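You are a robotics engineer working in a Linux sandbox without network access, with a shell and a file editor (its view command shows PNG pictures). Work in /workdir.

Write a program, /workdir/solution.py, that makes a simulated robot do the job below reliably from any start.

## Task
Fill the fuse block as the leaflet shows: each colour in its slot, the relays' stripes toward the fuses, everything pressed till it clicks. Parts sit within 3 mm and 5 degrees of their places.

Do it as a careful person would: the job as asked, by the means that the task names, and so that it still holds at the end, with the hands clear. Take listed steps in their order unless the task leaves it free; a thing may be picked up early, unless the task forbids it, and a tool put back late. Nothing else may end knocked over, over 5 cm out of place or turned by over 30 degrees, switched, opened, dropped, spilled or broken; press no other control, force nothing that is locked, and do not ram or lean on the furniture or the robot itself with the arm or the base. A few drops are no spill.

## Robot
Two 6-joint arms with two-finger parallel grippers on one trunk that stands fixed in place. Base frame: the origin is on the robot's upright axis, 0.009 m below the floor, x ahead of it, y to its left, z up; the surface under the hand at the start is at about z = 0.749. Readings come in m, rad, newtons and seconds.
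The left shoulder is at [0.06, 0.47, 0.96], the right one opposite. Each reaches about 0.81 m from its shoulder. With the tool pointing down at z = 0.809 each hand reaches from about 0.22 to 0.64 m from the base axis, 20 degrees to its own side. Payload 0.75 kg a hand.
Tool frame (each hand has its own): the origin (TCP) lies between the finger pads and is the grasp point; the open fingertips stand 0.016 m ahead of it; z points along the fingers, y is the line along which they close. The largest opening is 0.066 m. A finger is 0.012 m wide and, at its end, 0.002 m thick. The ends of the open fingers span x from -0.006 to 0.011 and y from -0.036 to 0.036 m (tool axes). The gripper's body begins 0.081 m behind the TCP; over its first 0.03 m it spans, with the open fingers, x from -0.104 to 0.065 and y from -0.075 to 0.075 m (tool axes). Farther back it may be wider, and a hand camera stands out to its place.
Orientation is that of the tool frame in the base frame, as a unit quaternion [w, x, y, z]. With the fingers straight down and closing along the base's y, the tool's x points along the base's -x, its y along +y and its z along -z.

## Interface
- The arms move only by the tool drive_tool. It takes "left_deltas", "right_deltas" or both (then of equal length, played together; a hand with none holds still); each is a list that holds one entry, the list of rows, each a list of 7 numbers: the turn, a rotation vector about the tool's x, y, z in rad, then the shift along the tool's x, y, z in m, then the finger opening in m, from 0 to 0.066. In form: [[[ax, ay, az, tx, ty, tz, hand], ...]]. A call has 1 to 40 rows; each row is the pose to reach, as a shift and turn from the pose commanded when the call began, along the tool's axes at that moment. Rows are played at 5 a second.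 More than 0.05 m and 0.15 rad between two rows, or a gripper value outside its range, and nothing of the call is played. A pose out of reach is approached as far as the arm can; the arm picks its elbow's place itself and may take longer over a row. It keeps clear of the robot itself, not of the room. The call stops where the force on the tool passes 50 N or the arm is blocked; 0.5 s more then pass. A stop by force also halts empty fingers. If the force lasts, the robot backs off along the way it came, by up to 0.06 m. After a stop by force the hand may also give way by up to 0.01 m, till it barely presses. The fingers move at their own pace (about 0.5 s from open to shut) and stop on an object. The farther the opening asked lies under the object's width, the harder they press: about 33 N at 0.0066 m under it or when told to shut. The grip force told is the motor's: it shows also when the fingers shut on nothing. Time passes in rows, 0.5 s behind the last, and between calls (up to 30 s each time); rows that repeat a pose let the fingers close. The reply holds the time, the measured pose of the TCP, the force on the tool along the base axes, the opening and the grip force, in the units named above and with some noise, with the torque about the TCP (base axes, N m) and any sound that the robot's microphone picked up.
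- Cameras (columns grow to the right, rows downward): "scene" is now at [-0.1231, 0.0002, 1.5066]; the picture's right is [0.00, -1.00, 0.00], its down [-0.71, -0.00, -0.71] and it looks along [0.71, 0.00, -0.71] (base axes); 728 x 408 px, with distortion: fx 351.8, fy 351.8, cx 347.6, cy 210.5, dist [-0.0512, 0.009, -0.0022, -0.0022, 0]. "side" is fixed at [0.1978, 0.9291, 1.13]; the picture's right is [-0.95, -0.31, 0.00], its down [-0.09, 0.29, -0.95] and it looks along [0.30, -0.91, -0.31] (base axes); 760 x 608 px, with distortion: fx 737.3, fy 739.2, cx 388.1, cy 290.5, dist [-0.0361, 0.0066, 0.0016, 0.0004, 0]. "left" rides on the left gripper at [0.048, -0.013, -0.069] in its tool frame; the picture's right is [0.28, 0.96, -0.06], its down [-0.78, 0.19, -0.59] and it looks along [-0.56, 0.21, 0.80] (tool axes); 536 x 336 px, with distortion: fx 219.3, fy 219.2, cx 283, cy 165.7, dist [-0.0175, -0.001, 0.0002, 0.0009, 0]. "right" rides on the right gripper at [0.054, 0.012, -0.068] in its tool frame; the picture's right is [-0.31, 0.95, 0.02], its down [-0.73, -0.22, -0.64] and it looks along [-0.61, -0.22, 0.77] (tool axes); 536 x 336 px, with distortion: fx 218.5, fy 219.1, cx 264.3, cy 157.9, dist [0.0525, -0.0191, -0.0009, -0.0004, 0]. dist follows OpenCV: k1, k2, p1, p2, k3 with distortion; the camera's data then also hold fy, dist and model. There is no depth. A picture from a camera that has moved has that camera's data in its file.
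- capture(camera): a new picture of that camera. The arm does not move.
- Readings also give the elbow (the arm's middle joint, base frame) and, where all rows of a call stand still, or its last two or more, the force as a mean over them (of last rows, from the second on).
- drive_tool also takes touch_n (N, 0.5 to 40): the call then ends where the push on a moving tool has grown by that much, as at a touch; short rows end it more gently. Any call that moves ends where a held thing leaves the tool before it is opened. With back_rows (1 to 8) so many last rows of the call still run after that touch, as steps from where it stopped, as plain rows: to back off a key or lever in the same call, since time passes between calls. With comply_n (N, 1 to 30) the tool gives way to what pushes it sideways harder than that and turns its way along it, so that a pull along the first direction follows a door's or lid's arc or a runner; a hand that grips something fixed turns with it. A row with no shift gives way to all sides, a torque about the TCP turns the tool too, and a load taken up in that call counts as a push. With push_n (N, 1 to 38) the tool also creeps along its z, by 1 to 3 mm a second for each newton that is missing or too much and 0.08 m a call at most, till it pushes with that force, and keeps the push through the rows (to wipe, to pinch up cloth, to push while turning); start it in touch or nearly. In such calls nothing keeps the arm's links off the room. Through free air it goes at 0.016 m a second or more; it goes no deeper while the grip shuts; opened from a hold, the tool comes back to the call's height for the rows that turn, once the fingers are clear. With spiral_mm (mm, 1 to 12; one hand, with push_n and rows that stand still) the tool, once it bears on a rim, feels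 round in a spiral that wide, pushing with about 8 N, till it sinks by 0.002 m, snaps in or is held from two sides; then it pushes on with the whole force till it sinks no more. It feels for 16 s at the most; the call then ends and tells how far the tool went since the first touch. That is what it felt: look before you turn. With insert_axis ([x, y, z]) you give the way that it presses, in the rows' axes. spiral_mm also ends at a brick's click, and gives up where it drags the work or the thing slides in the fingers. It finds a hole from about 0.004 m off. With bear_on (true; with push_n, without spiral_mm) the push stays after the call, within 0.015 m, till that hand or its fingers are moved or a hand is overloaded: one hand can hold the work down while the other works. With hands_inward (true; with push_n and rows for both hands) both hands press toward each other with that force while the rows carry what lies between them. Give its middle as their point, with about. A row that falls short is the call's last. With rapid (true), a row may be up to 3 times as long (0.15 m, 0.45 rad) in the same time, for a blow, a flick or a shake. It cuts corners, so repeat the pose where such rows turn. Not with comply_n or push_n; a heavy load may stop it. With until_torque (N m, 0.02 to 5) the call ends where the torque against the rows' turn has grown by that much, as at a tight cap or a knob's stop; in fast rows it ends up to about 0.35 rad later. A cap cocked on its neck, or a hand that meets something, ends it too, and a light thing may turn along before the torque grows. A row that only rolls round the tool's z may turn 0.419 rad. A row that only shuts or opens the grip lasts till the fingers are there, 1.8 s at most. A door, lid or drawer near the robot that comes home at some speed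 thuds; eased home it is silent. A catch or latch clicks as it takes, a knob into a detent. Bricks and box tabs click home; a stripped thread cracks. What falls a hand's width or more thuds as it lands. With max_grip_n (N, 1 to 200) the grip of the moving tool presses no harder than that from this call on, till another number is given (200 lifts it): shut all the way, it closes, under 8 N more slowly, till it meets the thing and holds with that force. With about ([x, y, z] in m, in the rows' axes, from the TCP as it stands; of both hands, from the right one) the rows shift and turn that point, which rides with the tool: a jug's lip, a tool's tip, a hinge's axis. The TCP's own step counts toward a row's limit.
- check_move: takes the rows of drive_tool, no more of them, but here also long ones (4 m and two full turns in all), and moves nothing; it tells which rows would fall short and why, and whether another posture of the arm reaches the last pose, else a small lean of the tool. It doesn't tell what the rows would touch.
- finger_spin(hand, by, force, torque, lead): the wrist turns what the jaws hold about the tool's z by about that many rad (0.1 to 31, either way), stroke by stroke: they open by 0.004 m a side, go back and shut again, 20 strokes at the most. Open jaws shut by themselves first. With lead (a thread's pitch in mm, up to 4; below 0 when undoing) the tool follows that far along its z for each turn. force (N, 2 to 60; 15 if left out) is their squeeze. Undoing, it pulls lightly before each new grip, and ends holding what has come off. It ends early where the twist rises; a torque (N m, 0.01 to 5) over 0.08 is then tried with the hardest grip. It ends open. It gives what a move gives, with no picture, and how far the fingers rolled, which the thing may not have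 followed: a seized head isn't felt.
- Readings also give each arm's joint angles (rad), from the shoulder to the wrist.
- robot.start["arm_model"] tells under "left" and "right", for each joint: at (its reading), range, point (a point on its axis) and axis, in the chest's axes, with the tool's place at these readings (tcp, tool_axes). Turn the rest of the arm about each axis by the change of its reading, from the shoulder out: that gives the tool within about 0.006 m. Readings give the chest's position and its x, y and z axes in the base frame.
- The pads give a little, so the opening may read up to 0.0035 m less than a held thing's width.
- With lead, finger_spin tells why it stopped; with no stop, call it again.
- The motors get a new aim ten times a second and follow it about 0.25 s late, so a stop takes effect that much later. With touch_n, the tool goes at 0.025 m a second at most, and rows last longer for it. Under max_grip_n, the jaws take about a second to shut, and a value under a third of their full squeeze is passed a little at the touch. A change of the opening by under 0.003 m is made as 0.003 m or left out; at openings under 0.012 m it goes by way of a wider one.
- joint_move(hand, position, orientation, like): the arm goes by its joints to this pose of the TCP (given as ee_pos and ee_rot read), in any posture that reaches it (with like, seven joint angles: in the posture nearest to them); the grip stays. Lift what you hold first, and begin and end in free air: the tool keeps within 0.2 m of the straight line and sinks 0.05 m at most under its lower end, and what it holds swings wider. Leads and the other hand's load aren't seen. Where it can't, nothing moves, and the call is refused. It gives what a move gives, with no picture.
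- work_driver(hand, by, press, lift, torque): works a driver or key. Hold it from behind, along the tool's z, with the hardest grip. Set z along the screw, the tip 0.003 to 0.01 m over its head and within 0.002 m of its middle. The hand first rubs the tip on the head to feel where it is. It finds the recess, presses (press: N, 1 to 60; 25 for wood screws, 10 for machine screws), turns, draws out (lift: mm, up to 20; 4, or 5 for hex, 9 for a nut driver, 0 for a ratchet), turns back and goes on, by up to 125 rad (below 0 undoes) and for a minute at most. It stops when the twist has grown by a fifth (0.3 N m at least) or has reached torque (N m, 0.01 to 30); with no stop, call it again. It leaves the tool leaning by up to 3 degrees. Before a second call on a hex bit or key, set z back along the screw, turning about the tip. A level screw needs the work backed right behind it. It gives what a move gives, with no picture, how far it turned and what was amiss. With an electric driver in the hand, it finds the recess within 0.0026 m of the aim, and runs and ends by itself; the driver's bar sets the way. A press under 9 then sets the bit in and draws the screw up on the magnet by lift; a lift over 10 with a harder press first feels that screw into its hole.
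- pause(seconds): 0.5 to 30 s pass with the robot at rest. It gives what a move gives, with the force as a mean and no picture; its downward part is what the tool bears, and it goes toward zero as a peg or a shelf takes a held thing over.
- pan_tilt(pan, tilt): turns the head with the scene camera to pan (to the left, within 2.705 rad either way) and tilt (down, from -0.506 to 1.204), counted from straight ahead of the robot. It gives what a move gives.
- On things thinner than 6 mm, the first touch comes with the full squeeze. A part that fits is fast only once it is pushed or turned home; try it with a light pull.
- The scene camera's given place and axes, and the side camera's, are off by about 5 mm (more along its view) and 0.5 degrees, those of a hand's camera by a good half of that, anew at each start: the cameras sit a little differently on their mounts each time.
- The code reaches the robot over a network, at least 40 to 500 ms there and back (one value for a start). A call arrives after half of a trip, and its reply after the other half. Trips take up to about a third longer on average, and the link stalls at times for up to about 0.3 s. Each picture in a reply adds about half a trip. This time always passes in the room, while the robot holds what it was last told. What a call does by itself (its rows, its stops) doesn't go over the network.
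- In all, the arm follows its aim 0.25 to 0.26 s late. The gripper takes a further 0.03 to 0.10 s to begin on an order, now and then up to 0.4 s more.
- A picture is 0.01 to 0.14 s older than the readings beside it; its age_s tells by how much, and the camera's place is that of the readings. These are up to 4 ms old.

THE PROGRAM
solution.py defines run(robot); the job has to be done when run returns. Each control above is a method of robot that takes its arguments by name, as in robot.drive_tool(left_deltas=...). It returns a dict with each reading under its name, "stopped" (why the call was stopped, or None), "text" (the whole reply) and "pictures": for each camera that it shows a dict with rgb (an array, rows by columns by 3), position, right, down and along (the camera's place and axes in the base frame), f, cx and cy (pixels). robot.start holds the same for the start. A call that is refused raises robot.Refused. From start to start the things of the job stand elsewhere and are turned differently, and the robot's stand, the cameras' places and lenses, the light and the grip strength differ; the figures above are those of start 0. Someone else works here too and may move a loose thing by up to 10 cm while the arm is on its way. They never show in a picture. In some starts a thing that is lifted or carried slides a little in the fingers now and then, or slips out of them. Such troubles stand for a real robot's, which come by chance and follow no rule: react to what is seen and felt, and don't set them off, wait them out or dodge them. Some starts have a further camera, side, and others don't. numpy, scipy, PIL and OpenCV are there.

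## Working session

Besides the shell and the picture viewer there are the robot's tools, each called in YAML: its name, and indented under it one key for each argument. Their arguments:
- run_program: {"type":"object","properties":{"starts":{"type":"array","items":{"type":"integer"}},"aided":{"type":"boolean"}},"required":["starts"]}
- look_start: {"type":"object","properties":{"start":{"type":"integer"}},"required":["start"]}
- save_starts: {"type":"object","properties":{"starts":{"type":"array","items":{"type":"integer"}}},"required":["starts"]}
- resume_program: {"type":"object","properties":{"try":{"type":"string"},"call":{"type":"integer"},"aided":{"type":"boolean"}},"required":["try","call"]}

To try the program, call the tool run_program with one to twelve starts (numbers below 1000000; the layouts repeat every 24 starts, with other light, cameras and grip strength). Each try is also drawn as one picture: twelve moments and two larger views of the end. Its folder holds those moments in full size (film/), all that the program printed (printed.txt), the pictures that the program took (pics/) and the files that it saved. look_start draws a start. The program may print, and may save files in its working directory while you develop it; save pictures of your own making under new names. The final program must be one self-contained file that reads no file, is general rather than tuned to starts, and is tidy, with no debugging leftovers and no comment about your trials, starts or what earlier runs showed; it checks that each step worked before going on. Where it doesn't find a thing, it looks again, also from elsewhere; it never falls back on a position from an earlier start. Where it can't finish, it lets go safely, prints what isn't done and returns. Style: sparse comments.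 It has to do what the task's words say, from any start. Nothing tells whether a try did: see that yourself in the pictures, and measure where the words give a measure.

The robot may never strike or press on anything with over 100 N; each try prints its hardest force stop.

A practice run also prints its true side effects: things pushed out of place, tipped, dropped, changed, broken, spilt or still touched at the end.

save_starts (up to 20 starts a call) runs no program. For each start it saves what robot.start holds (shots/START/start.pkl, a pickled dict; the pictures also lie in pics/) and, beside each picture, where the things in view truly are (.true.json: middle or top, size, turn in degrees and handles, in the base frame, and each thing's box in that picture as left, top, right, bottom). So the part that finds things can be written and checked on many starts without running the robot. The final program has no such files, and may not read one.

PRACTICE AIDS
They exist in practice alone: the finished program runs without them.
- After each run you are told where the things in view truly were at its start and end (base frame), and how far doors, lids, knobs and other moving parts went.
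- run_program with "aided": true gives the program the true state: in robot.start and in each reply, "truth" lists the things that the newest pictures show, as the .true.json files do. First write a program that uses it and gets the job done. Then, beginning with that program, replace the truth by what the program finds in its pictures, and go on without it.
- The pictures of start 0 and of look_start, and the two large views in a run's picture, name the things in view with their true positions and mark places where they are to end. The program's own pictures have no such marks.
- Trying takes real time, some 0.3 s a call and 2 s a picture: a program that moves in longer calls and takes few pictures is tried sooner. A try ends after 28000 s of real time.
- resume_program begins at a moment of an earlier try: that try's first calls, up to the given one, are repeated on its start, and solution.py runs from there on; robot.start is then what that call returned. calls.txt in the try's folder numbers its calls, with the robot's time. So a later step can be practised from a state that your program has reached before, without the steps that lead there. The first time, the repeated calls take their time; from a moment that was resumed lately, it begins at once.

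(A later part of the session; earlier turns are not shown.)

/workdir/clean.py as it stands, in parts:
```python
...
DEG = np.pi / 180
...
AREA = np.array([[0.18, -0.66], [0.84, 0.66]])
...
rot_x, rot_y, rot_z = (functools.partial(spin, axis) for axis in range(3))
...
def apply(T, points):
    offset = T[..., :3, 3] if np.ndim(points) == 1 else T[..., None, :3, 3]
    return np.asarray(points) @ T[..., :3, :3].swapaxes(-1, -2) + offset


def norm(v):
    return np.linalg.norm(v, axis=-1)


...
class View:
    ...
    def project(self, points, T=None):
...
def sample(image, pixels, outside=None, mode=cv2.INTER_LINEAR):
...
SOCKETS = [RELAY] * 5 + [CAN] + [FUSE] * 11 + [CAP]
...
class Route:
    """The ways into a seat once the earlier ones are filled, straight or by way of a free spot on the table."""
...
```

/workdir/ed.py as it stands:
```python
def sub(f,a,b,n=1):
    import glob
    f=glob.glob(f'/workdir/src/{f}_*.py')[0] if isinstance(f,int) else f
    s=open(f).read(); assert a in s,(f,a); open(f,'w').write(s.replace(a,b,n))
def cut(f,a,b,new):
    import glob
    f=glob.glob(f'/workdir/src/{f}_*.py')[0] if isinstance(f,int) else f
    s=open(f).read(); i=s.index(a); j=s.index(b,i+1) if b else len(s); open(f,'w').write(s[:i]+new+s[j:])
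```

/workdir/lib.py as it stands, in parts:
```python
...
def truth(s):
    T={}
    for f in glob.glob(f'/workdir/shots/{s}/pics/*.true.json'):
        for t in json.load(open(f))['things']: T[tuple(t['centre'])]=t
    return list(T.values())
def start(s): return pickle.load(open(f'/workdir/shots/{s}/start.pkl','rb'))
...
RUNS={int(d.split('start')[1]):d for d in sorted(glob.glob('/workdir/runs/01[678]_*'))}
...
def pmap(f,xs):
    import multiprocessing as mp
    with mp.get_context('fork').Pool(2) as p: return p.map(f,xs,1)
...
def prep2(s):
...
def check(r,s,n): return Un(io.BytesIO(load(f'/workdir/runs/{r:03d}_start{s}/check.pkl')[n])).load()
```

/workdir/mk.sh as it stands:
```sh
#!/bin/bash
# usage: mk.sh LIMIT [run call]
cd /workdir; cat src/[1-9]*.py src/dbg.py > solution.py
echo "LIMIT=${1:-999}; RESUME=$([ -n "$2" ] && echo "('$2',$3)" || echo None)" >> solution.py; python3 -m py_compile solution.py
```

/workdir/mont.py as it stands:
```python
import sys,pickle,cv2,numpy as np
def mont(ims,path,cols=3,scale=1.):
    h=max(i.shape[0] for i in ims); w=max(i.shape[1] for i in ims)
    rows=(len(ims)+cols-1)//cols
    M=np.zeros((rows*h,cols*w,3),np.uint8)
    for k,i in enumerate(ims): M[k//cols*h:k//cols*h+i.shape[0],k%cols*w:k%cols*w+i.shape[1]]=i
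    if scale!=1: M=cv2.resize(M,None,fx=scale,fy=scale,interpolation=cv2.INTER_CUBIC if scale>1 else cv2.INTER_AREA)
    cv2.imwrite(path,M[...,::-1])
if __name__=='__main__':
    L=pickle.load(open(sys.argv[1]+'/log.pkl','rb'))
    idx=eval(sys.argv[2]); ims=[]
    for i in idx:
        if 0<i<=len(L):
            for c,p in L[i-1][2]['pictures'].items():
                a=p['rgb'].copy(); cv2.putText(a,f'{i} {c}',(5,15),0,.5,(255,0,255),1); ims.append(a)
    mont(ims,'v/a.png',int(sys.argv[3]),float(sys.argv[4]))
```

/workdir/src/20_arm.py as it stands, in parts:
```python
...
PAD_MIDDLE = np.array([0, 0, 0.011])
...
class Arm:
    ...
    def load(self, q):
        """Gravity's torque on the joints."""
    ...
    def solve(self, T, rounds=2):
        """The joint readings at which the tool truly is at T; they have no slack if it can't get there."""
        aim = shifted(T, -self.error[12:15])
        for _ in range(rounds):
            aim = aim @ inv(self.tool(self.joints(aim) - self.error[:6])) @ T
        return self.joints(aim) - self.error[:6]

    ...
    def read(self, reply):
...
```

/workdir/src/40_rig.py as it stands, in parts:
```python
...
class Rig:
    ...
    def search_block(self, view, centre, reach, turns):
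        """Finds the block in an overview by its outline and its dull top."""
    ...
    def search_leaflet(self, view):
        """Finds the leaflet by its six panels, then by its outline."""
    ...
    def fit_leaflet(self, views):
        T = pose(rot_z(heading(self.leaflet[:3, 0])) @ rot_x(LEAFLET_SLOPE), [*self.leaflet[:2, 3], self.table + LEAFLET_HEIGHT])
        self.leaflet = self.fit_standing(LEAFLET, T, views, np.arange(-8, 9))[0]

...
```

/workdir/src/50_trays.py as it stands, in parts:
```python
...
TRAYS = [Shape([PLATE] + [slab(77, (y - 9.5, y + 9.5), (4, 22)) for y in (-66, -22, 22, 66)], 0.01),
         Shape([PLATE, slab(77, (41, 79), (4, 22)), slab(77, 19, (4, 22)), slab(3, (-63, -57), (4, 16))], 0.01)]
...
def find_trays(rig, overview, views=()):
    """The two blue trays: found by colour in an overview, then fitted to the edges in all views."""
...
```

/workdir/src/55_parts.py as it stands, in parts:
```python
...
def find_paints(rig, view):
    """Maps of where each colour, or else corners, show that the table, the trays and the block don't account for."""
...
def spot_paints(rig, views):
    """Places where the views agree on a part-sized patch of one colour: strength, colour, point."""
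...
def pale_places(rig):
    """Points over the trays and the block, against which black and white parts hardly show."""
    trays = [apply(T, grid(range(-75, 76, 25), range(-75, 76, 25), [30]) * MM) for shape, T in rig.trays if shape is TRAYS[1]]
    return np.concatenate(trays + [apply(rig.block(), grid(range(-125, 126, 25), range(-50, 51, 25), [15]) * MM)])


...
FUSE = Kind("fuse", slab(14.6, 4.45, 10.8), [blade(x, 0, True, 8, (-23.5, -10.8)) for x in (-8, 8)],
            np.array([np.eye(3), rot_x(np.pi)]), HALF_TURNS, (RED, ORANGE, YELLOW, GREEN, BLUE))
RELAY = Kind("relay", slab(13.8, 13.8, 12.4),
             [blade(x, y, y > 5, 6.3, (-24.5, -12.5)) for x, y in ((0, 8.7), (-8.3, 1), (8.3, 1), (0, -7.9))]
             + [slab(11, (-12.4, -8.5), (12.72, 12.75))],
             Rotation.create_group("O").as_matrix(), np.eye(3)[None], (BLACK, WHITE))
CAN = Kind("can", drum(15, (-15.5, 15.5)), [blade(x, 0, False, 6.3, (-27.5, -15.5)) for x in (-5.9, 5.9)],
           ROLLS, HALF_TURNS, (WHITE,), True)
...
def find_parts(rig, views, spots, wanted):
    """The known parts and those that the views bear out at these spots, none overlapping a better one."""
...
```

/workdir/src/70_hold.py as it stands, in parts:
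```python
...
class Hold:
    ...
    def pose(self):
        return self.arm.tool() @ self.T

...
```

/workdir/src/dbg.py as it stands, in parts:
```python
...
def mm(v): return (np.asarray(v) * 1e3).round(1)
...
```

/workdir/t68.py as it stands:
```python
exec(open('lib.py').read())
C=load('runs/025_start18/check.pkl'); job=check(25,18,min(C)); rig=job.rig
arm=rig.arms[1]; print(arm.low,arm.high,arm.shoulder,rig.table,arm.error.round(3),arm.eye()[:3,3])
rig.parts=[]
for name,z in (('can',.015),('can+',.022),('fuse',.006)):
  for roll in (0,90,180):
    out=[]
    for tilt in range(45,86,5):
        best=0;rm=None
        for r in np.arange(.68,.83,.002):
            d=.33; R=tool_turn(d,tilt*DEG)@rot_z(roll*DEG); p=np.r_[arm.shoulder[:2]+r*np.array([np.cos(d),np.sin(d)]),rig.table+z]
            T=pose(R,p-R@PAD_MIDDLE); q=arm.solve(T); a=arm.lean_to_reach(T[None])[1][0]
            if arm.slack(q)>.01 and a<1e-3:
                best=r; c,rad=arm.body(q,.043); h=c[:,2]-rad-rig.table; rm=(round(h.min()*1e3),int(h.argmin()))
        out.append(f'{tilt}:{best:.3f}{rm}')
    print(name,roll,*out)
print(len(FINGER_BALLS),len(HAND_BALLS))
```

```bash
cd /workdir && cat > t70.py <<'EOF'
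exec(open('lib.py').read())
for s in (18,66,114,498,522,546,570,594,618,642,666,690,714,42,90):
    try: T=[t for t in truth(s) if 'can' in t['name']]
    except Exception as e: continue
    for t in T: print(s,{k:v for k,v in t.items() if k not in('box',)}, round(np.hypot(t['centre'][0]-.06,t['centre'][1]+.47),3))
EOF
python3 t70.py; python3 t68.py; grep -n "can" runs/040_start66/notes.txt | head -8 | cut -c1-400
```

```text
18 {'name': 'flasher can', 'centre': [0.709, -0.184, 0.755], 'size': [0.03, 0.03, 0.043], 'yaw': -20.0, 'tilt': 90, 'foot_top_z': [0.738, 0.773]} 0.709
66 {'name': 'flasher can', 'centre': [0.789, -0.217, 0.756], 'size': [0.03, 0.03, 0.043], 'yaw': -38.0, 'tilt': 90, 'foot_top_z': [0.735, 0.776]} 0.772
114 {'name': 'flasher can', 'centre': [0.781, -0.216, 0.756], 'size': [0.03, 0.03, 0.043], 'yaw': -26.0, 'tilt': 90, 'foot_top_z': [0.734, 0.777]} 0.764
498 {'name': 'flasher can', 'centre': [0.753, -0.204, 0.756], 'size': [0.03, 0.03, 0.043], 'yaw': 149.0, 'tilt': 90, 'foot_top_z': [0.736, 0.775]} 0.742
522 {'name': 'flasher can', 'centre': [0.713, -0.16, 0.756], 'size': [0.03, 0.03, 0.043], 'yaw': -27.0, 'tilt': 90, 'foot_top_z': [0.735, 0.777]} 0.723
570 {'name': 'flasher can', 'centre': [0.706, -0.182, 0.756], 'size': [0.03, 0.03, 0.043], 'yaw': -21.0, 'tilt': 90, 'foot_top_z': [0.739, 0.772]} 0.707
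594 {'name': 'flasher can', 'centre': [0.761, -0.206, 0.756], 'size': [0.03, 0.03, 0.043], 'yaw': 159.0, 'tilt': 90, 'foot_top_z': [0.735, 0.777]} 0.749
618 {'name': 'flasher can', 'centre': [0.759, -0.205, 0.756], 'size': [0.03, 0.03, 0.043], 'yaw': 159.0, 'tilt': 90, 'foot_top_z': [0.735, 0.777]} 0.748
642 {'name': 'flasher can', 'centre': [0.721, -0.145, 0.755], 'size': [0.03, 0.03, 0.043], 'yaw': -36.0, 'tilt': 90, 'foot_top_z': [0.735, 0.776]} 0.737
666 {'name': 'flasher can', 'centre': [0.738, -0.194, 0.756], 'size': [0.03, 0.03, 0.043], 'yaw': 159.0, 'tilt': 90, 'foot_top_z': [0.735, 0.776]} 0.732
690 {'name': 'flasher can', 'centre': [0.705, -0.181, 0.755], 'size': [0.03, 0.03, 0.043], 'yaw': -20.0, 'tilt': 90, 'foot_top_z': [0.738, 0.773]} 0.707
714 {'name': 'flasher can', 'centre': [0.699, -0.181, 0.755], 'size': [0.03, 0.03, 0.043], 'yaw': -30.0, 'tilt': 90, 'foot_top_z': [0.735, 0.776]} 0.701
42 {'name': 'flasher can', 'centre': [0.716, -0.166, 0.756], 'size': [0.03, 0.03, 0.043], 'yaw': -27.0, 'tilt': 90, 'foot_top_z': [0.738, 0.774]} 0.723
90 {'name': 'flasher can', 'centre': [0.707, -0.177, 0.755], 'size': [0.03, 0.03, 0.043], 'yaw': -21.0, 'tilt': 90, 'foot_top_z': [0.738, 0.773]} 0.71
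[-3.0543 -1.8151  0.0349 -3.0543 -1.8326 -3.0543] [3.0543 1.2217 3.1067 3.0543 2.1991 3.0543] [ 0.06   -0.4701  0.9599] 0.7393590560600833 [-0.     0.004 -0.003 -0.     0.019 -0.021 -0.     0.003  0.001  0.002  0.002  0.001 -0.    -0.     0.    -0.002 -0.003 -0.    -0.     0.     0.001] [ 0.0451  0.0088 -0.0709]
can 0 45:0.000None 50:0.000None 55:0.000None 60:0.000None 65:0.000None 70:0.000None 75:0.000None 80:0.000None 85:0.000None
can 90 45:0.728(-4, 5) 50:0.734(-5, 5) 55:0.000None 60:0.000None 65:0.000None 70:0.000None 75:0.000None 80:0.000None 85:0.000None
can 180 45:0.728(7, 87) 50:0.734(7, 87) 55:0.000None 60:0.000None 65:0.000None 70:0.000None 75:0.000None 80:0.000None 85:0.000None
can+ 0 45:0.000None 50:0.000None 55:0.000None 60:0.000None 65:0.000None 70:0.000None 75:0.000None 80:0.000None 85:0.000None
can+ 90 45:0.730(3, 5) 50:0.738(2, 5) 55:0.742(1, 5) 60:0.000None 65:0.000None 70:0.000None 75:0.000None 80:0.000None 85:0.000None
can+ 180 45:0.730(14, 87) 50:0.738(14, 87) 55:0.742(12, 192) 60:0.000None 65:0.000None 70:0.000None 75:0.000None 80:0.000None 85:0.000None
fuse 0 45:0.000None 50:0.000None 55:0.000None 60:0.000None 65:0.000None 70:0.000None 75:0.000None 80:0.000None 85:0.000None
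fuse 90 45:0.724(-13, 5) 50:0.730(-14, 5) 55:0.000None 60:0.000None 65:0.000None 70:0.000None 75:0.000None 80:0.000None 85:0.000None
fuse 180 45:0.724(-2, 87) 50:0.730(-2, 87) 55:0.000None 60:0.000None 65:0.000None 70:0.000None 75:0.000None 80:0.000None 85:0.000None
82 28
18:80 182.4 stock yellow-fuse(0.56,0.38,t90,w0.94) black-relay(0.56,-0.16,t1,w0.94) red-cap(0.69,-0.31,t0,w0.94) orange-fuse(0.21,0.30,t90,w0.93) blue-fuse(0.42,0.32,t0,w0.92) red-fuse(0.45,0.38,t0,w0.91) green-fuse(0.30,0.22,t90,w0.91) white-relay(0.55,-0.11,t0,w0.90) blue-fuse(0.65,0.50,t90,w0.90) orange-fuse(0.46,0.33,t0,w0.90) yellow-fuse(0.54,0.28,t90,w0.88) green-fuse(0.48,0.48,t99,w0.86) re
19:80 182.4 ==== seat 5 can white cpu 115 wall 596 rss 745
20:80 182.4  plan inf 6.8 1 white-can(0.81,0.46,t90,w0.59)
21:87 227.9  inspect left 3 white-can(0.81,0.46,t90,w0.59) -> None None None None f0 f1 f2
23:87 227.9 ==== seat 5 can white cpu 126 wall 672 rss 745
24:87 227.9  plan inf 0 white-can(0.78,-0.22,t90,w0.71)
25:98 265.1  inspect right 5 white-can(0.78,-0.22,t90,w0.71) -> white-can(0.78,-0.22,t90,w0.76) [-1.4 -0.4  3.1] 0.01 0 f3 f4 f5 f6 f7
27:98 265.1 ==== seat 5 can white cpu 140 wall 747 rss 745
```

```bash
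cd /workdir && cat > t71.py <<'EOF'
exec(open('lib.py').read())
C=load('runs/025_start18/check.pkl'); job=check(25,18,min(C)); rig=job.rig
rig.trays = [(TRAYS[len(s.solids) == 4], T) for s, T in rig.trays]
for a in rig.arms: a.hold=None
can=[p for p in rig.parts if p.kind is CAN][0]; print(can.T, CAN.half, CAN.travel, FUSE.travel, RELAY.travel)
T0=can.T.copy()
def f(s):
    t=[t for t in truth(s) if 'can' in t['name']][0]
    yaw=(t['yaw']+20+90)%180-90
    R=rot_z(yaw*DEG)@T0[:3,:3]
    can.T=pose(R,np.r_[np.array(t['centre'][:2])+R[:2,2]*CAN.travel/2,T0[2,3]])
    r=Route(rig,5); k=r.start(can); T=can.T@k.approach
    return s,round(norm((can.T[:3,3]-k.arm.shoulder)[:2]),3),round(k.cost,1),k.arm.name,k.askew,round(np.arccos(-T[2,2])/DEG),mm(apply(k.grip,PAD_MIDDLE)),mm(k.width),k.arm.solve(T).round(2)
for r in pmap(f,(18,522,42,666,642,498,618,594,114,66)): print(*r)
EOF
time python3 t71.py
```

```text
[[ 0.911   0.2415 -0.3344  0.7051]
 [-0.3208 -0.0947 -0.9424 -0.1898]
 [-0.2593  0.9658 -0.0088  0.7545]
 [ 0.      0.      0.      1.    ]] [0.015  0.015  0.0155] 0.012 0.0127 0.0121
18 0.705 10.5 right True 36 [-1.2  4.4 -0. ] 42.8 [0.39 1.15 0.75 0.14 0.6  2.93]
522 0.718 8.5 right False 39 [-1.5  2.6  1.6] 30.0 [0.39 1.2  0.69 0.27 0.58 2.22]
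42 0.718 11.2 right False 39 [-1.5  2.6  1.6] 30.0 [0.38 1.2  0.69 0.28 0.58 2.2 ]
666 0.728 9.9 right False 46 [-2.1  2.1  7.8] 30.0 [0.31 1.17 0.8  0.53 0.43 1.7 ]
642 0.731 8.6 right False 43 [-1.5  2.6  7.8] 30.0 [0.4  1.2  0.73 0.36 0.48 2.27]
498 0.738 10.9 right True 56 [-1.2  4.4 -0. ] 41.2 [ 0.31  1.19  0.87  0.98  0.19 -1.07]
618 0.744 11.9 right True 57 [-3.   3.9  2.3] 42.7 [ 0.31  1.2   0.86  1.06  0.18 -1.14]
594 0.745 12.2 right True 56 [-4.2  8.3  2.2] 42.7 [ 0.3   1.2   0.83  0.92  0.21 -1.01]
114 0.997 inf left False 78 [-3.   0.   1.5] 30.0 [ 0.77  1.57  0.2   2.95 -0.01 -1.35]
66 1.002 inf left False 78 [-3.   0.   1.5] 30.0 [ 0.77  1.57  0.2   2.95 -0.01 -1.41]
real	0m20.468s
user	0m34.100s
sys	0m1.340s
```

```bash
cd /workdir && free -m; nproc; cat /sys/fs/cgroup/memory.max 2>/dev/null; cat /sys/fs/cgroup/memory.peak 2>/dev/null; cat /sys/fs/cgroup/memory.events 2>/dev/null; df -h /workdir | tail -1; grep -h "rss" runs/040_start62/notes.txt | sed -n '1p;$p'; cat src/40_rig.py
```

```text
               total        used        free      shared  buff/cache   available
Mem:            3984         387        3489          13         360        3597
Swap:              0           0           0
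2
/dev/vda        252G  8.3G   73G  11% /
90 223.2 ==== seat 5 can white cpu 128 wall 661 rss 745
848 1703.3 ==== seat 0 relay black cpu 460 wall 4410 rss 745


# ---------------------------------------------------------------- the robot in its room

LEAFLET = Shape([slab(210, 148.5, (-2, 0)), slab((73, 196), (-115, -57), (0.4, 0.5))], 0.012)
LEAFLET_PANEL = LEAFLET.solids[1].mean(0)
LEAFLET_SLOPE, LEAFLET_HEIGHT = 60 * DEG, 0.136
EASEL = Shape([slab(212, 152, (-12, 2)), slab(150, 150, (-120, 0))], 0.1)
PANELS = {(-135, 36): 1, (0, 36): 0.5, (135, 36): 0.5, (-135, -92): 0.5, (0, -84): 1, (135, -86): 1}
SUPPORT_GIVE, STANDING = 0.0025, [0.01, 0.01, 0.001, 1e-4, 1e-4, 0.1]
TOOL_TURNS = np.concatenate([tool_turn(*(grid(np.arange(0, 360, 15), np.arange(0, 81, 10)) * DEG).T, on_top)
                             for on_top in (True, False)])


def unmoved(A, B):
    return norm(A[:2, 3] - B[:2, 3]) < 0.012 and abs(A[:3, 0] @ B[:3, 0]) > np.cos(4 * DEG)


class Rig:
    """The arms, the cameras and what stands around them, with one filter over all their errors."""

    def __init__(self, robot):
        self.robot = robot
        self.arms = [Arm(robot, "left"), Arm(robot, "right")]
        self.arms[1].partner, self.arms[0].partner = self.arms
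        n = len(ARM_SPREAD)
        # The block's place and turn, then the errors of the scene camera and of each arm.
        self.state = np.zeros(10 + 2 * n)
        self.share = {arm: slice(10 + i * n, 10 + (i + 1) * n) for i, arm in enumerate(self.arms)}
        for arm in self.arms:
            arm.error = self.state[self.share[arm]]
        self.forget()

    def forget(self):
        self.state[:], self.state[2] = 0, 0.74 + BLOCK_HEIGHT
        self.doubt = np.diag(np.r_[0, 0, 0.015, 0, [0.005, 0.005, 0.01] + [0.01] * 3, ARM_SPREAD, ARM_SPREAD] ** 2)
        self.leaflet, self.trays, self.parts, self.seated = None, [], [], {}
        self.greys = collections.defaultdict(list)

    @property
    def table(self):
        return self.state[2] - BLOCK_HEIGHT

    def block(self, state=None):
        state = self.state if state is None else state
        return pose(rot_z(state[3]), state[:3])

    def camera(self, view, state=None):
        state = self.state if state is None else state
        if view.arm is None:
            return view.given @ nudge(state[4:10])
        error = state[self.share[view.arm]]
        return view.arm.tool(view.q, error) @ view.arm.eye(error)

    def snap(self, arm=None):
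        name = arm.name if arm else "scene"
        reply = self.robot.capture(camera=name)
        view = View(reply["pictures"][name])
        if arm:
            arm.listen(reply)
            arm.q = arm.joints(view.given @ inv(arm.mount))
        view.arm, view.q = arm, arm and arm.q
        view.T, view.grey = self.camera(view), np.median(self.greys[arm] or [view.grey], 0)
        if arm:
            for side, i in itertools.product((1, -1), range(len(FINGER) - 1)):
                view.cover(view.hidden, (finger_points(FINGER[i:i + 2, 0]) + [0, arm.width / 2, 0]) * [1, side, 1], arm.eye())
            view.hidden = cv2.dilate(view.hidden, np.ones((5, 5), np.uint8))
        return view

    def learn(self, misses, noise, gate=np.inf):
        """A Kalman step on misses(state), which should be zero; False if they are too unlikely."""
        state = self.state.copy()
        for _ in range(2):
            r, H = jacobian(lambda x: misses(state + x), len(state))
            r = r + H @ (self.state - state)
            spread = H @ self.doubt @ H.T + noise
            gain = np.linalg.solve(spread, H @ self.doubt).T
            state = self.state - gain @ r
        self.surprise = r @ np.linalg.solve(spread, r)
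        if self.surprise > gate:
            return False
        self.state[:] = state
        self.doubt -= gain @ H @ self.doubt
        self.doubt = (self.doubt + self.doubt.T) / 2
        return True

    def unsettle_block(self, by):
        self.doubt[[0, 1, 3], [0, 1, 3]] += np.array([by, by, 6 * by]) ** 2

    def see_block(self, view, held=(), guesses=()):
        """Measures the block's print in a view, where it is thought to be or at the guesses; returns the patches found."""
        seated = [apply(T, kind.shape.solids[0]) for kind, T in self.seated.values()]
        blocks, reaches = [self.block()] * 2 + list(guesses), [(5, 3)] + [(20, 5, 3) if view.arm else (4, 3)] * (1 + len(guesses))
        bodies = [seated + [apply(inv(block), body) for body in held] for block in blocks]
        tracks = [track_block(view, inv(block) @ view.T, *rest) for block, *rest in zip(blocks, bodies, reaches)]
        (T, noise, count), block = max(zip(tracks, blocks), key=lambda track: track[0][2])
        self.unsettle_block(0.0002)
        if count:
            count *= self.learn_block(view, T, noise, block if count >= 7 and (len(guesses) or held) else None)
        elif not len(guesses):
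            points, pixels, _ = match_print(view, inv(block) @ view.T, bodies[0], 5)
            if len(points) > 1:
                count = len(points) * self.learn(
                    lambda state: (view.project(apply(self.block(state), points), self.camera(view, state)) - pixels).ravel(),
                    0.4 * np.eye(pixels.size), 3 * pixels.size)
        view.T = self.camera(view)
        if count > (12 if view.arm else 6) and not self.seated and not held:
            pixels = view.project(apply(self.block(), BARE_TOP))
            self.greys[view.arm].append(np.median(sample(view.rgb, pixels)[view.shows(pixels)], 0))
        return count

    def learn_block(self, view, T, noise, elsewhere):
        """Takes in a camera's pose in the block's frame; the block may have moved only if a new place is given."""
        def misses(state):
            return gap(self.block(state) @ T, self.camera(view, state))

        noise = noise + np.diag([0.0003] * 3 + [0.0015] * 3) ** 2
        if self.learn(misses, noise, 35):
            return True
        if elsewhere is None:
            return False
        before = self.state.copy(), self.doubt.copy()
        self.state[[0, 1, 3]] = *elsewhere[:2, 3], heading(elsewhere[:3, 0])
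        self.unsettle_block(0.03)
        if self.learn(misses, noise, 60):
            return True
        self.state[:], self.doubt = before
        return False

    def scan_block(self, view):
        """Like see_block, for a block that may be some centimetres off, or the other way round while it is empty."""
        around = pose(HALF_TURNS[:1 if self.trays else 2, None], grid((-0.03, 0, 0.03), (-0.03, 0, 0.03), [0]))
        return self.see_block(view, guesses=self.block() @ around.reshape(-1, 4, 4))

    def search_block(self, view, centre, reach, turns):
        """Finds the block in an overview by its outline and its dull top."""
        tiles = grid(*[np.arange(-reach, reach + MM, 0.06)] * 2, turns)
        poses = pose(rot_z(tiles[:, 2]), np.insert(tiles[:, :2] + centre, 2, self.state[2], 1))
        shifts = grid(np.arange(-30, 30, 5), np.arange(-30, 30, 5), [0]) * MM
        scores = np.concatenate([rate(BLOCK, [view], chunk, shifts) for chunk in np.array_split(poses, len(poses) // 50)])
        fits = []
        for T in shifted(poses, shifts[scores.argmax(1)])[np.argsort(-scores.max(1))[:30]]:
            T, share = refine(BLOCK, [view], T, STANDING)
            _, a, b = sample(view.lab, view.project(apply(T, grid(range(-135, 136, 10), range(-60, 61, 10), [0]) * MM))).T
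            free = in_sight(apply(T, SEATS) * 2 - view.T[:3, 3], view.T[:3, 3], LEAFLET.boxes(self.leaflet)).mean()
            fits.append((share * free * ramp(np.mean(np.hypot(a, b) < 12), -0.5, 1) + 0.06 * unmoved(T, self.block()), T))
        share, T = max(fits, key=lambda fit: fit[0])
        note("outline", round(share, 2), mm(gap(self.block(), T)))
        if share > 0.3 and not unmoved(T, self.block()):
            self.state[[0, 1, 3]] = *T[:2, 3], heading(T[:3, 0])
            self.unsettle_block(0.02)
        return share > 0.3

    def search_leaflet(self, view):
        """Finds the leaflet by its six panels, then by its outline."""
        points = grid(np.arange(-204, 205, 12), np.arange(-140, 141, 14), [0]) * MM
        pattern = -sum(shade * (abs(points[:, :2] / MM - centre) < [57, 29]).all(1) for centre, shade in PANELS.items())
        pattern = unit(pattern - pattern.mean())
        light = cv2.GaussianBlur(view.lab[..., 0], (0, 0), 2)
        tries = grid(np.arange(0.55, 0.95, 0.025), np.arange(-0.45, 0.46, 0.025), np.arange(-140, -39, 10) * DEG)
        for size in (1, 0.4, 0):
            poses = pose(rot_z(tries[:, 2]) @ rot_x(LEAFLET_SLOPE), np.insert(tries[:, :2], 2, self.table + LEAFLET_HEIGHT, 1))
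            seen = sample(light, view.project(apply(poses, points)))
            score = unit(seen - seen.mean(1, keepdims=True)) @ pattern
            tries = tries[score.argmax()] + grid(*[range(-3, 4)] * 3) * [0.008, 0.008, 0.05] * size
        note("leaflet", score.max())
        if score.max() > 0.55:
            self.leaflet = refine(LEAFLET, [view], poses[score.argmax()], [0.02, 0.02, 0.004, 0.01, 0.02, 0.1])[0]
        return self.leaflet is not None

    def fit_standing(self, shape, T, views, turns):
        """Fits a big thing that stands on the table near T to the views that show most of it."""
        points = apply(T, shape.points)
        views = sorted(views, key=lambda view: -np.mean(view.shows(view.project(points)) & (view.depth(points) > 0.03)))[:4]
        poses = pose(rot_z(turns * DEG) @ T[:3, :3], T[:3, 3])
        shifts = grid(np.arange(-30, 31, 3), np.arange(-30, 31, 3), [0]) * MM
        i, j = divmod(np.concatenate([rate(shape, views, U[None], shifts) for U in poses]).argmax(), len(shifts))
        return refine(shape, views, shifted(poses[i], shifts[j]), STANDING, boxes=BLOCK.boxes(self.block()))

    def fit_leaflet(self, views):
        T = pose(rot_z(heading(self.leaflet[:3, 0])) @ rot_x(LEAFLET_SLOPE), [*self.leaflet[:2, 3], self.table + LEAFLET_HEIGHT])
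        self.leaflet = self.fit_standing(LEAFLET, T, views, np.arange(-8, 9))[0]

    def fixtures(self, give=0.0):
        """Boxes round everything but the loose parts."""
        boxes = [(pose(p=[0, 0, 0.78]), np.array([0.2, 0.62, 0.06])), (pose(p=[1.04, 0, 0.9]), np.array([0.2, 1, 0.15]))]
        boxes += BLOCK.boxes(self.block())
        for shape, T in self.trays:
            boxes += shape.boxes(shifted(T, -UP * give))[:1] + shape.boxes(T)[1:]
        for kind, T in self.seated.values():
            boxes += kind.shape.boxes(self.block() @ T)[:1]
        boxes.append((self.block() @ pose(p=SEATS[-1]), np.array([0.003, 0.003, STUD_HEIGHT])))
        if self.leaflet is not None:
            boxes += EASEL.boxes(self.leaflet)
        return boxes

    def obstacles(self, but=None):
        boxes = self.fixtures(SUPPORT_GIVE) + [box for part in self.parts if part is not but for box in part.kind.shape.boxes(part.T)]
        if but and but.kind is FUSE and but.share < 0.6:  # it shows only in part, so a tray may lie on it
            boxes += [(shifted(U, UP * 0.003), half + 0.007) for shape, T in self.trays for U, half in shape.boxes(T)
                      if abs(apply(inv(T), but.T[:3, 3])).max() > 0.085]
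        return boxes

    def clearance(self, balls, boxes, floor=None, enough=0.03):
        """The least distance of each set of balls from the boxes and the table."""
        centres, radii = balls
        shape = centres.shape[:-2]
        centres = centres.reshape((-1,) + centres.shape[-2:]).astype(np.float32)
        room = np.minimum((centres[..., 2] - radii).min(-1) - (self.table if floor is None else floor), enough)
        low, high = ([centres[..., i] + side * np.float32(radii + enough) for i in range(3)] for side in (-1, 1))
        for T, half in boxes:
            span = abs(T[:3, :3]) @ half
            near = np.ones(centres.shape[:2], bool)
            for i in range(3):
                near &= (low[i] < float(T[i, 3] + span[i])) & (high[i] > float(T[i, 3] - span[i]))
            row, ball = np.nonzero(near)
            out = abs((centres[row, ball] - T[:3, 3]) @ T[:3, :3]) - half
            np.minimum.at(room, row, norm(np.maximum(out, 0)) + np.minimum(out.max(-1), 0) - radii[ball])
        return room.reshape(shape)

    def go(self, arm, q):
        """Swings an arm to a posture, as high over things as it takes."""
        boxes, ways = self.obstacles(), []
        held = apply(arm.hold.T, arm.hold.kind.shape.corners) if arm.hold else ()
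        lifts = np.array([(0, 0, 0), (0, -0.12, 0.03), (0, -0.25, 0.1), (0, -0.45, 0.22), (0, -0.75, 0.45), (0, -1.1, 0.7)])
        for a, b in sorted(itertools.product(np.pad(lifts, ((0, 0), (0, 3))), repeat=2), key=lambda ab: -ab[0][1] - ab[1][1]):
            knots = np.array([arm.q, arm.q + a, q + b, q])
            path = np.concatenate([np.linspace(u, v, n) for u, v, n in zip(knots, knots[1:], (6, 40, 6))])
            balls = arm.body(path, max(arm.width, arm.grip), held)
            room = self.clearance(balls, boxes, self.table + 0.035)
            start, end = (room[i] + 0.15 * norm(balls[0] - balls[0][i]).max(-1) - 0.004 for i in (0, -1))
            ways.append(((room - np.minimum(0.025, np.minimum(start, end))).min(), knots))
            if ways[-1][0] >= 0:
                break
        if max(way[0] for way in ways) < -0.005:
            note("    tight way", mm(max(way[0] for way in ways)))
        arm.swing(max(ways, key=lambda way: way[0])[1][1:], 0.7 if arm.hold else 1)

    def use(self, arm):
        """Parks every arm but this one."""
        for other in self.arms:
            if other is not arm and not other.parked:
                self.go(other, np.array([-0.35, -0.35, 1.85, 0, 1.3, other.q[5]]))
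            other.parked = other is not arm

    def viewpoints(self, arm, target, distance, raised=0.15):
        """Postures whose camera sees a point, a little above the picture's middle, and the directions it is seen from."""
        eye = arm.eye()
        T = pose(TOOL_TURNS, target - TOOL_TURNS @ apply(eye, unit(np.array([0, -raised, 1])) * distance))
        q, places = arm.solve(T), apply(T, eye[:3, 3])
        good = (arm.slack(q) > 0.06) & in_sight(target + UP * 0.004, places, self.fixtures())
        good[good] = self.clearance(arm.body(q[good], OPEN), self.obstacles(), self.table + (0.01 if self.trays else 0.04)) > 0.012
        bent = good & (q[:, 2] > 0.65 + 3 * abs(arm.error[4]))  # a stretched arm's readings are the least true
        good = bent if bent.sum() >= 20 else good
        return q[good], unit(places[good] - target)

    def look(self, arm, q):
        self.use(arm)
        if not arm.hold:
            arm.grip = OPEN
        self.go(arm, q)
        return self.snap(arm)

    def look_at(self, arm, target, distance, side=UP):
        """A view of a point from about this side, or None."""
        q, sight = self.viewpoints(arm, target, distance, 0.4)
        return self.look(arm, q[np.argmin(norm(sight - unit(side)) + 0.15 * abs(q - arm.q).max(1))]) if len(q) else None

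    def nearest_arm(self, point):
        return min(self.arms, key=lambda arm: norm(point - arm.shoulder))

    def overview(self, pan=0.0):
        self.use(None)
        self.robot.pan_tilt(pan=pan, tilt=0.9)
        self.robot.pause(seconds=0.5)
        return self.snap()

    def locate_block(self):
        for pan in (0, 0.3, -0.3):
            view = self.overview(pan + np.random.uniform(-0.04, 0.04))
            if (self.search_leaflet(view) and self.search_block(view, AREA.mean(0), 0.24, np.arange(0, 180, 3) * DEG)
                    and self.see_block(view, guesses=self.block() @ pose(HALF_TURNS[1:]))):
                return
        raise Trouble("the block or the leaflet was not found")

    def calibrate(self, arm):
        """Learns an arm's errors from the block's print, seen in postures that differ widely."""
        done, good = [], 0
        for distance in (0.2, 0.17, 0.15, 0.17, 0.14, 0.19) * 2:
            q, sight = self.viewpoints(arm, self.state[:3] - [0, 0.04 * arm.side, 0], distance, 0.3)
            if len(q) and good < 6:
                variety = norm((q[:, None] - done)[..., 3:] * [1, 1.5, 0.35]).min(1) if done else sight[:, 2]
                done.append(q[np.argmax(variety - 0.15 * abs(q - arm.q).max(1) - 10 * np.maximum(0, 0.75 - sight[:, 2]))])
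                view = self.look(arm, done[-1])
                count = good > 1 and self.see_block(view) or self.scan_block(view)
                good += count > 5
                note("calibrate", arm.name, count, round(self.surprise, 1))
        if good < 3:
            raise Trouble(f"the {arm.name} hand's camera does not find the block")

    def relocate_block(self, arm):
        """Finds the block again, from above it and if need be from the head."""
        for distance in (0.2, 0.23, 0.18):
            view = self.look_at(arm, self.state[:3], distance)
            if view and self.scan_block(view):
                return
            self.search_block(self.overview(), self.state[:2], 0.12, self.state[3] + np.arange(-36, 37, 3) * DEG)
        raise Trouble("the block was lost from sight")
```

```bash
cd /workdir && cat > e1.py <<'EOF'
from ed import *
sub(40,"""            seen = sample(light, view.project(apply(poses, points)))
""","""            seen = np.concatenate([sample(light, view.project(apply(chunk, points))) for chunk in np.array_split(poses, 30)])
""")
EOF
python3 e1.py; cat > t72.py <<'EOF'
exec(open('lib.py').read())
import tracemalloc, resource
s=sorted(RUNS)[3]
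D,rig=prep2(s)
rss=lambda: resource.getrusage(0).ru_maxrss//1024
print(rss())
def meas(name,f):
    tracemalloc.start(); t=time.time()
    try: r=f()
    except Exception as e: r=None; print(traceback.format_exc())
    print(name,[x>>20 for x in tracemalloc.get_traced_memory()],round(time.time()-t,1),rss()); tracemalloc.stop(); return r
v=D['scene']; rig.parts=[]; rig.seated={}
meas('leaf',lambda: rig.search_leaflet(v))
meas('block',lambda: rig.search_block(v, AREA.mean(0), 0.24, np.arange(0, 180, 3) * DEG))
meas('fitleaf',lambda: rig.fit_leaflet(D['survey']+[v]))
meas('trays',lambda: find_trays(rig,v,D['survey']))
views=D['survey']+[v]; print(len(views))
meas('paints',lambda: [find_paints(rig,u) for u in views])
spots=meas('spots',lambda: spot_paints(rig,views))
meas('parts',lambda: find_parts(rig,views,spots,collections.Counter(SOCKETS)))
meas('pale',lambda: pale_places(rig))
EOF
time python3 t72.py
```

```text
163
leaflet 0.8835914315575
leaf [3, 78] 1.3 272
outline 0.81 [   0.4    2.9   -0.7    0.     0.  3123.9]
block [2, 60] 2.9 272
fitleaf [10, 39] 0.4 272
tray 6035.5 [0.82 0.71] [ 5.4 -2.4  0. ]
tray 5425.0625 [0.58 0.73] [ 5.9  1.2 -0.3]
trays [20, 53] 8.5 272
21
paints [29, 84] 1.9 290
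spots [0, 26] 4.0 290
parts [0, 13] 86.4 290
pale [0, 0] 0.0 290
real	1m48.698s
user	1m46.902s
sys	0m1.638s
```

```bash
cd /workdir && ./mk.sh 80 && grep -n "SLID\|array_split(poses, 30)" solution.py | head -12
```

```text
945:            seen = np.concatenate([sample(light, view.project(apply(chunk, points))) for chunk in np.array_split(poses, 30)])
1648:SLID = -0.0045  # one that seems to stand lower has slid in the fingers
1815:            if self.height() < SLID:
1817:                note("  SLID")
1836:        if arm.clicked or not held and SLID < self.height() < free:
1841:        return SLID < self.height() < ENGAGED and self.pose()[2, 2] > np.cos(12 * DEG)
1859:            misjudged = not SLID < self.height() < travel + 0.005
```

run_program:
  starts: [498,594,61,57,60,63]

```text
start 498: the program ran to its end; ended at 2265 s after 1409 calls; force stops 0; side effects: none; picture: runs/045_start498/film.png
truly, at the start (base frame, m): fuse block middle [0.489, 0.093, 0.775], turned -90.0 degrees; cube relay middle [0.479, -0.114, 0.763], turned 149.0 degrees; cube relay middle [0.554, -0.111, 0.769], turned 142.0 degrees; cube relay middle [0.566, -0.165, 0.769], turned 60.0 degrees; cube relay middle [0.569, -0.272, 0.755], turned -74.0 degrees; cube relay middle [0.628, -0.299, 0.755], turned -27.0 degrees; flasher can middle [0.753, -0.204, 0.756], turned 149.0 degrees; blade fuse middle [0.644, 0.497, 0.745], turned 73.0 degrees; blade fuse middle [0.307, 0.225, 0.745], turned -12.0 degrees; blade fuse middle [0.216, 0.301, 0.745], turned 15.0 degrees; blade fuse middle [0.539, 0.286, 0.745], turned 16.0 degrees; blade fuse middle [0.264, 0.365, 0.745], turned -138.0 degrees; blade fuse middle [0.474, 0.479, 0.75], turned 141.0 degrees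; blade fuse middle [0.413, 0.373, 0.768], turned -83.0 degrees; blade fuse middle [0.457, 0.379, 0.768], turned -83.0 degrees; blade fuse middle [0.557, 0.378, 0.745], turned 138.0 degrees
truly, at the end (base frame, m): fuse block middle [0.489, 0.093, 0.775], turned -90.0 degrees; cube relay middle [0.529, 0.07, 0.798], turned -90.0 degrees; cube relay middle [0.529, 0.16, 0.798], turned -92.0 degrees; cube relay middle [0.529, 0.115, 0.798], turned -90.0 degrees; cube relay middle [0.53, 0.205, 0.798], turned -91.0 degrees; cube relay middle [0.529, 0.025, 0.798], turned -91.0 degrees; flasher can middle [0.529, -0.02, 0.801], turned -92.0 degrees; blade fuse middle [0.71, 0.282, 0.758], turned -171.0 degrees; blade fuse middle [0.483, -0.019, 0.796], turned 90.0 degrees; blade fuse middle [0.447, 0.025, 0.796], turned 90.0 degrees; blade fuse middle [0.448, 0.206, 0.796], turned 90.0 degrees; blade fuse middle [0.447, 0.161, 0.796], turned 90.0 degrees; blade fuse middle [0.483, 0.161, 0.796], turned 90.0 degrees; blade fuse middle [0.483, 0.071, 0.796], turned -90.0 degrees; blade fuse middle [0.483, 0.026, 0.796], turned 90.0 degrees; blade fuse middle [0.447, 0.116, 0.796], turned 90.0 degrees
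A step failed: the grip missed
A step failed: the part slipped out
Not done: the fuse in row 3, place 4.
17 of 18 parts are seated.
steps 41

start 594: the program ran to its end; ended at 1777 s after 989 calls; force stops 0; side effects: none; picture: runs/045_start594/film.png
truly, at the start (base frame, m): fuse block middle [0.489, 0.093, 0.775], turned -90.0 degrees; cube relay middle [0.479, -0.114, 0.763], turned 139.0 degrees; cube relay middle [0.554, -0.111, 0.769], turned 142.0 degrees; cube relay middle [0.566, -0.165, 0.769], turned 60.0 degrees; cube relay middle [0.569, -0.272, 0.755], turned -74.0 degrees; cube relay middle [0.628, -0.299, 0.755], turned -27.0 degrees; flasher can middle [0.761, -0.206, 0.756], turned 159.0 degrees; blade fuse middle [0.644, 0.497, 0.745], turned 73.0 degrees; blade fuse middle [0.307, 0.225, 0.745], turned -12.0 degrees; blade fuse middle [0.216, 0.301, 0.745], turned 15.0 degrees; blade fuse middle [0.539, 0.286, 0.745], turned 16.0 degrees; blade fuse middle [0.264, 0.365, 0.745], turned -138.0 degrees; blade fuse middle [0.472, 0.478, 0.75], turned 141.0 degrees; blade fuse middle [0.413, 0.373, 0.768], turned -83.0 degrees; blade fuse middle [0.457, 0.379, 0.768], turned -83.0 degrees; blade fuse middle [0.557, 0.378, 0.745], turned 138.0 degrees
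truly, at the end (base frame, m): fuse block middle [0.486, 0.088, 0.775], turned -92.0 degrees; cube relay middle [0.525, 0.065, 0.799], turned -92.0 degrees; cube relay middle [0.528, 0.155, 0.798], turned -92.0 degrees; cube relay middle [0.527, 0.11, 0.798], turned -92.0 degrees; cube relay middle [0.529, 0.199, 0.798], turned -92.0 degrees; cube relay middle [0.524, 0.02, 0.798], turned -92.0 degrees; flasher can middle [0.522, -0.025, 0.801], turned -93.0 degrees; blade fuse middle [0.443, 0.067, 0.796], turned 88.0 degrees; blade fuse middle [0.482, 0.156, 0.796], turned 88.0 degrees; blade fuse middle [0.442, 0.022, 0.796], turned 88.0 degrees; blade fuse middle [0.447, 0.202, 0.796], turned 88.0 degrees; blade fuse middle [0.446, 0.157, 0.796], turned 88.0 degrees; blade fuse middle [0.477, -0.024, 0.796], turned 88.0 degrees; blade fuse middle [0.479, 0.066, 0.796], turned 88.0 degrees; blade fuse middle [0.478, 0.021, 0.796], turned 88.0 degrees; blade fuse middle [0.445, 0.112, 0.796], turned 88.0 degrees
A step failed: the part slipped out
A step failed: the part slipped out
A step failed: the part slipped out
18 of 18 parts are seated.
steps 34

start 61: the program ran to its end; ended at 1605 s after 921 calls; force stops 0; side effects: none; picture: runs/045_start61/film.png
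truly, at the start (base frame, m): fuse block middle [0.542, 0.064, 0.776], turned -85.0 degrees; cube relay middle [0.653, -0.368, 0.756], turned -44.0 degrees; cube relay middle [0.55, -0.206, 0.771], turned -50.0 degrees; cube relay middle [0.545, -0.151, 0.771], turned -137.0 degrees; cube relay middle [0.403, -0.21, 0.756], turned 14.0 degrees; cube relay middle [0.687, -0.236, 0.756], turned 146.0 degrees; flasher can middle [0.419, -0.166, 0.757], turned -79.0 degrees; blade fuse middle [0.381, 0.392, 0.753], turned -147.0 degrees; blade fuse middle [0.44, 0.409, 0.751], turned 119.0 degrees; blade fuse middle [0.593, 0.421, 0.746], turned -82.0 degrees; blade fuse middle [0.332, 0.214, 0.746], turned -171.0 degrees; blade fuse middle [0.428, -0.001, 0.746], turned -171.0 degrees; blade fuse middle [0.447, 0.251, 0.76], turned 97.0 degrees; blade fuse middle [0.461, 0.312, 0.769], turned -83.0 degrees; blade fuse middle [0.505, 0.317, 0.769], turned -83.0 degrees; blade fuse middle [0.69, 0.375, 0.746], turned -110.0 degrees
truly, at the end (base frame, m): fuse block middle [0.553, 0.045, 0.776], turned -85.0 degrees; cube relay middle [0.583, 0.161, 0.8], turned -85.0 degrees; cube relay middle [0.599, -0.019, 0.8], turned -85.0 degrees; cube relay middle [0.595, 0.026, 0.801], turned -85.0 degrees; cube relay middle [0.591, 0.071, 0.8], turned -86.0 degrees; cube relay middle [0.587, 0.116, 0.8], turned -85.0 degrees; flasher can middle [0.603, -0.063, 0.803], turned -87.0 degrees; blade fuse middle [0.513, 0.02, 0.798], turned 95.0 degrees; blade fuse middle [0.557, -0.068, 0.797], turned 95.0 degrees; blade fuse middle [0.545, 0.068, 0.797], turned 95.0 degrees; blade fuse middle [0.549, 0.023, 0.797], turned 95.0 degrees; blade fuse middle [0.553, -0.023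, 0.797], turned 95.0 degrees; blade fuse middle [0.542, 0.112, 0.798], turned 95.0 degrees; blade fuse middle [0.51, 0.064, 0.797], turned 95.0 degrees; blade fuse middle [0.506, 0.109, 0.797], turned -85.0 degrees; blade fuse middle [0.502, 0.154, 0.797], turned 95.0 degrees
A step failed: the relay does not stand in its seat
18 of 18 parts are seated.
steps 27

start 57: the program ran to its end; ended at 1669 s after 806 calls; force stops 0; side effects: none; picture: runs/045_start57/film.png
truly, at the start (base frame, m): fuse block middle [0.537, -0.085, 0.779], turned -108.0 degrees; cube relay middle [0.404, -0.411, 0.767], turned -125.0 degrees; cube relay middle [0.475, -0.358, 0.774], turned -120.0 degrees; cube relay middle [0.502, -0.31, 0.774], turned -120.0 degrees; cube relay middle [0.634, -0.334, 0.759], turned -173.0 degrees; cube relay middle [0.555, -0.288, 0.761], turned 82.0 degrees; flasher can middle [0.446, -0.486, 0.76], turned -157.0 degrees; blade fuse middle [0.407, 0.025, 0.75], turned -23.0 degrees; blade fuse middle [0.676, 0.334, 0.75], turned -84.0 degrees; blade fuse middle [0.573, 0.102, 0.75], turned -19.0 degrees; blade fuse middle [0.541, 0.377, 0.75], turned 81.0 degrees; blade fuse middle [0.442, 0.121, 0.75], turned -52.0 degrees; blade fuse middle [0.394, 0.293, 0.75], turned 26.0 degrees; blade fuse middle [0.58, 0.216, 0.772], turned -109.0 degrees; blade fuse middle [0.622, 0.202, 0.772], turned -109.0 degrees; blade fuse middle [0.566, 0.262, 0.77], turned 61.0 degrees
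truly, at the end (base frame, m): fuse block middle [0.537, -0.085, 0.779], turned -108.0 degrees; cube relay middle [0.582, -0.075, 0.803], turned -108.0 degrees; cube relay middle [0.554, -0.161, 0.803], turned -108.0 degrees; cube relay middle [0.609, 0.01, 0.803], turned -108.0 degrees; cube relay middle [0.568, -0.118, 0.803], turned -109.0 degrees; cube relay middle [0.596, -0.033, 0.803], turned -107.0 degrees; flasher can middle [0.54, -0.204, 0.806], turned -109.0 degrees; blade fuse middle [0.49, -0.093, 0.801], turned 72.0 degrees; blade fuse middle [0.552, -0.018, 0.801], turned 72.0 degrees; blade fuse middle [0.476, -0.136, 0.801], turned 72.0 degrees; blade fuse middle [0.524, -0.104, 0.801], turned 72.0 degrees; blade fuse middle [0.51, -0.147, 0.801], turned 72.0 degrees; blade fuse middle [0.496, -0.19, 0.801], turned 72.0 degrees; blade fuse middle [0.532, 0.036, 0.801], turned -108.0 degrees; blade fuse middle [0.518, -0.007, 0.801], turned -108.0 degrees; blade fuse middle [0.504, -0.05, 0.801], turned 72.0 degrees
18 of 18 parts are seated.
steps 26

start 60: the program ran to its end; ended at 1477 s after 865 calls; force stops 0; side effects: none; picture: runs/045_start60/film.png
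truly, at the start (base frame, m): fuse block middle [0.489, 0.005, 0.778], turned -85.0 degrees; cube relay middle [0.412, -0.3, 0.758], turned -162.0 degrees; cube relay middle [0.422, 0.26, 0.766], turned -142.0 degrees; cube relay middle [0.458, 0.352, 0.772], turned -137.0 degrees; cube relay middle [0.385, -0.111, 0.758], turned -171.0 degrees; cube relay middle [0.698, -0.295, 0.758], turned -58.0 degrees; flasher can middle [0.548, -0.372, 0.759], turned 37.0 degrees; blade fuse middle [0.599, 0.239, 0.748], turned 123.0 degrees; blade fuse middle [0.631, 0.393, 0.748], turned -16.0 degrees; blade fuse middle [0.471, 0.423, 0.748], turned -6.0 degrees; blade fuse middle [0.321, 0.247, 0.748], turned -34.0 degrees; blade fuse middle [0.448, 0.186, 0.748], turned -93.0 degrees; blade fuse middle [0.328, 0.066, 0.748], turned 24.0 degrees; blade fuse middle [0.513, -0.262, 0.771], turned -75.0 degrees; blade fuse middle [0.53, -0.242, 0.762], turned 105.0 degrees; blade fuse middle [0.289, 0.346, 0.748], turned -122.0 degrees
truly, at the end (base frame, m): fuse block middle [0.489, 0.005, 0.778], turned -85.0 degrees; cube relay middle [0.52, 0.12, 0.802], turned -84.0 degrees; cube relay middle [0.534, -0.059, 0.802], turned -86.0 degrees; cube relay middle [0.527, 0.031, 0.802], turned -85.0 degrees; cube relay middle [0.531, -0.014, 0.802], turned -87.0 degrees; cube relay middle [0.523, 0.075, 0.802], turned -85.0 degrees; flasher can middle [0.538, -0.104, 0.805], turned -86.0 degrees; blade fuse middle [0.474, 0.117, 0.799], turned 95.0 degrees; blade fuse middle [0.478, 0.072, 0.799], turned 95.0 degrees; blade fuse middle [0.481, 0.027, 0.799], turned 95.0 degrees; blade fuse middle [0.485, -0.018, 0.799], turned 95.0 degrees; blade fuse middle [0.442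, 0.069, 0.799], turned 95.0 degrees; blade fuse middle [0.492, -0.108, 0.799], turned 95.0 degrees; blade fuse middle [0.438, 0.113, 0.799], turned 95.0 degrees; blade fuse middle [0.489, -0.063, 0.799], turned -85.0 degrees; blade fuse middle [0.445, 0.024, 0.799], turned 95.0 degrees
18 of 18 parts are seated.
steps 26

start 63: the program ran to its end; ended at 1595 s after 836 calls; force stops 0; side effects: none; picture: runs/045_start63/film.png
truly, at the start (base frame, m): fuse block middle [0.503, 0.088, 0.778], turned -91.0 degrees; cube relay middle [0.374, 0.026, 0.758], turned 168.0 degrees; cube relay middle [0.483, -0.128, 0.772], turned -89.0 degrees; cube relay middle [0.484, -0.183, 0.772], turned 39.0 degrees; cube relay middle [0.365, -0.186, 0.758], turned -9.0 degrees; cube relay middle [0.369, -0.081, 0.758], turned 49.0 degrees; flasher can middle [0.608, -0.174, 0.759], turned -134.0 degrees; blade fuse middle [0.535, 0.52, 0.748], turned 175.0 degrees; blade fuse middle [0.419, 0.237, 0.751], turned -67.0 degrees; blade fuse middle [0.464, 0.452, 0.751], turned -165.0 degrees; blade fuse middle [0.333, 0.439, 0.748], turned 77.0 degrees; blade fuse middle [0.616, 0.44, 0.748], turned 102.0 degrees; blade fuse middle [0.696, 0.419, 0.748], turned -16.0 degrees; blade fuse middle [0.447, 0.356, 0.771], turned -81.0 degrees; blade fuse middle [0.491, 0.363, 0.771], turned -79.0 degrees; blade fuse middle [0.364, 0.304, 0.748], turned -69.0 degrees
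truly, at the end (base frame, m): fuse block middle [0.503, 0.088, 0.778], turned -91.0 degrees; cube relay middle [0.545, 0.199, 0.801], turned -90.0 degrees; cube relay middle [0.542, 0.019, 0.802], turned -91.0 degrees; cube relay middle [0.544, 0.109, 0.801], turned -92.0 degrees; cube relay middle [0.543, 0.064, 0.801], turned -90.0 degrees; cube relay middle [0.544, 0.154, 0.801], turned -90.0 degrees; flasher can middle [0.541, -0.026, 0.804], turned -91.0 degrees; blade fuse middle [0.461, 0.066, 0.799], turned 89.0 degrees; blade fuse middle [0.495, -0.024, 0.799], turned 89.0 degrees; blade fuse middle [0.46, 0.021, 0.799], turned 89.0 degrees; blade fuse middle [0.463, 0.201, 0.799], turned 89.0 degrees; blade fuse middle [0.462, 0.156, 0.799], turned 89.0 degrees; blade fuse middle [0.498, 0.155, 0.799], turned 89.0 degrees; blade fuse middle [0.497, 0.065, 0.799], turned 89.0 degrees; blade fuse middle [0.496, 0.02, 0.799], turned 89.0 degrees; blade fuse middle [0.462, 0.111, 0.799], turned 89.0 degrees
18 of 18 parts are seated.
steps 26
```

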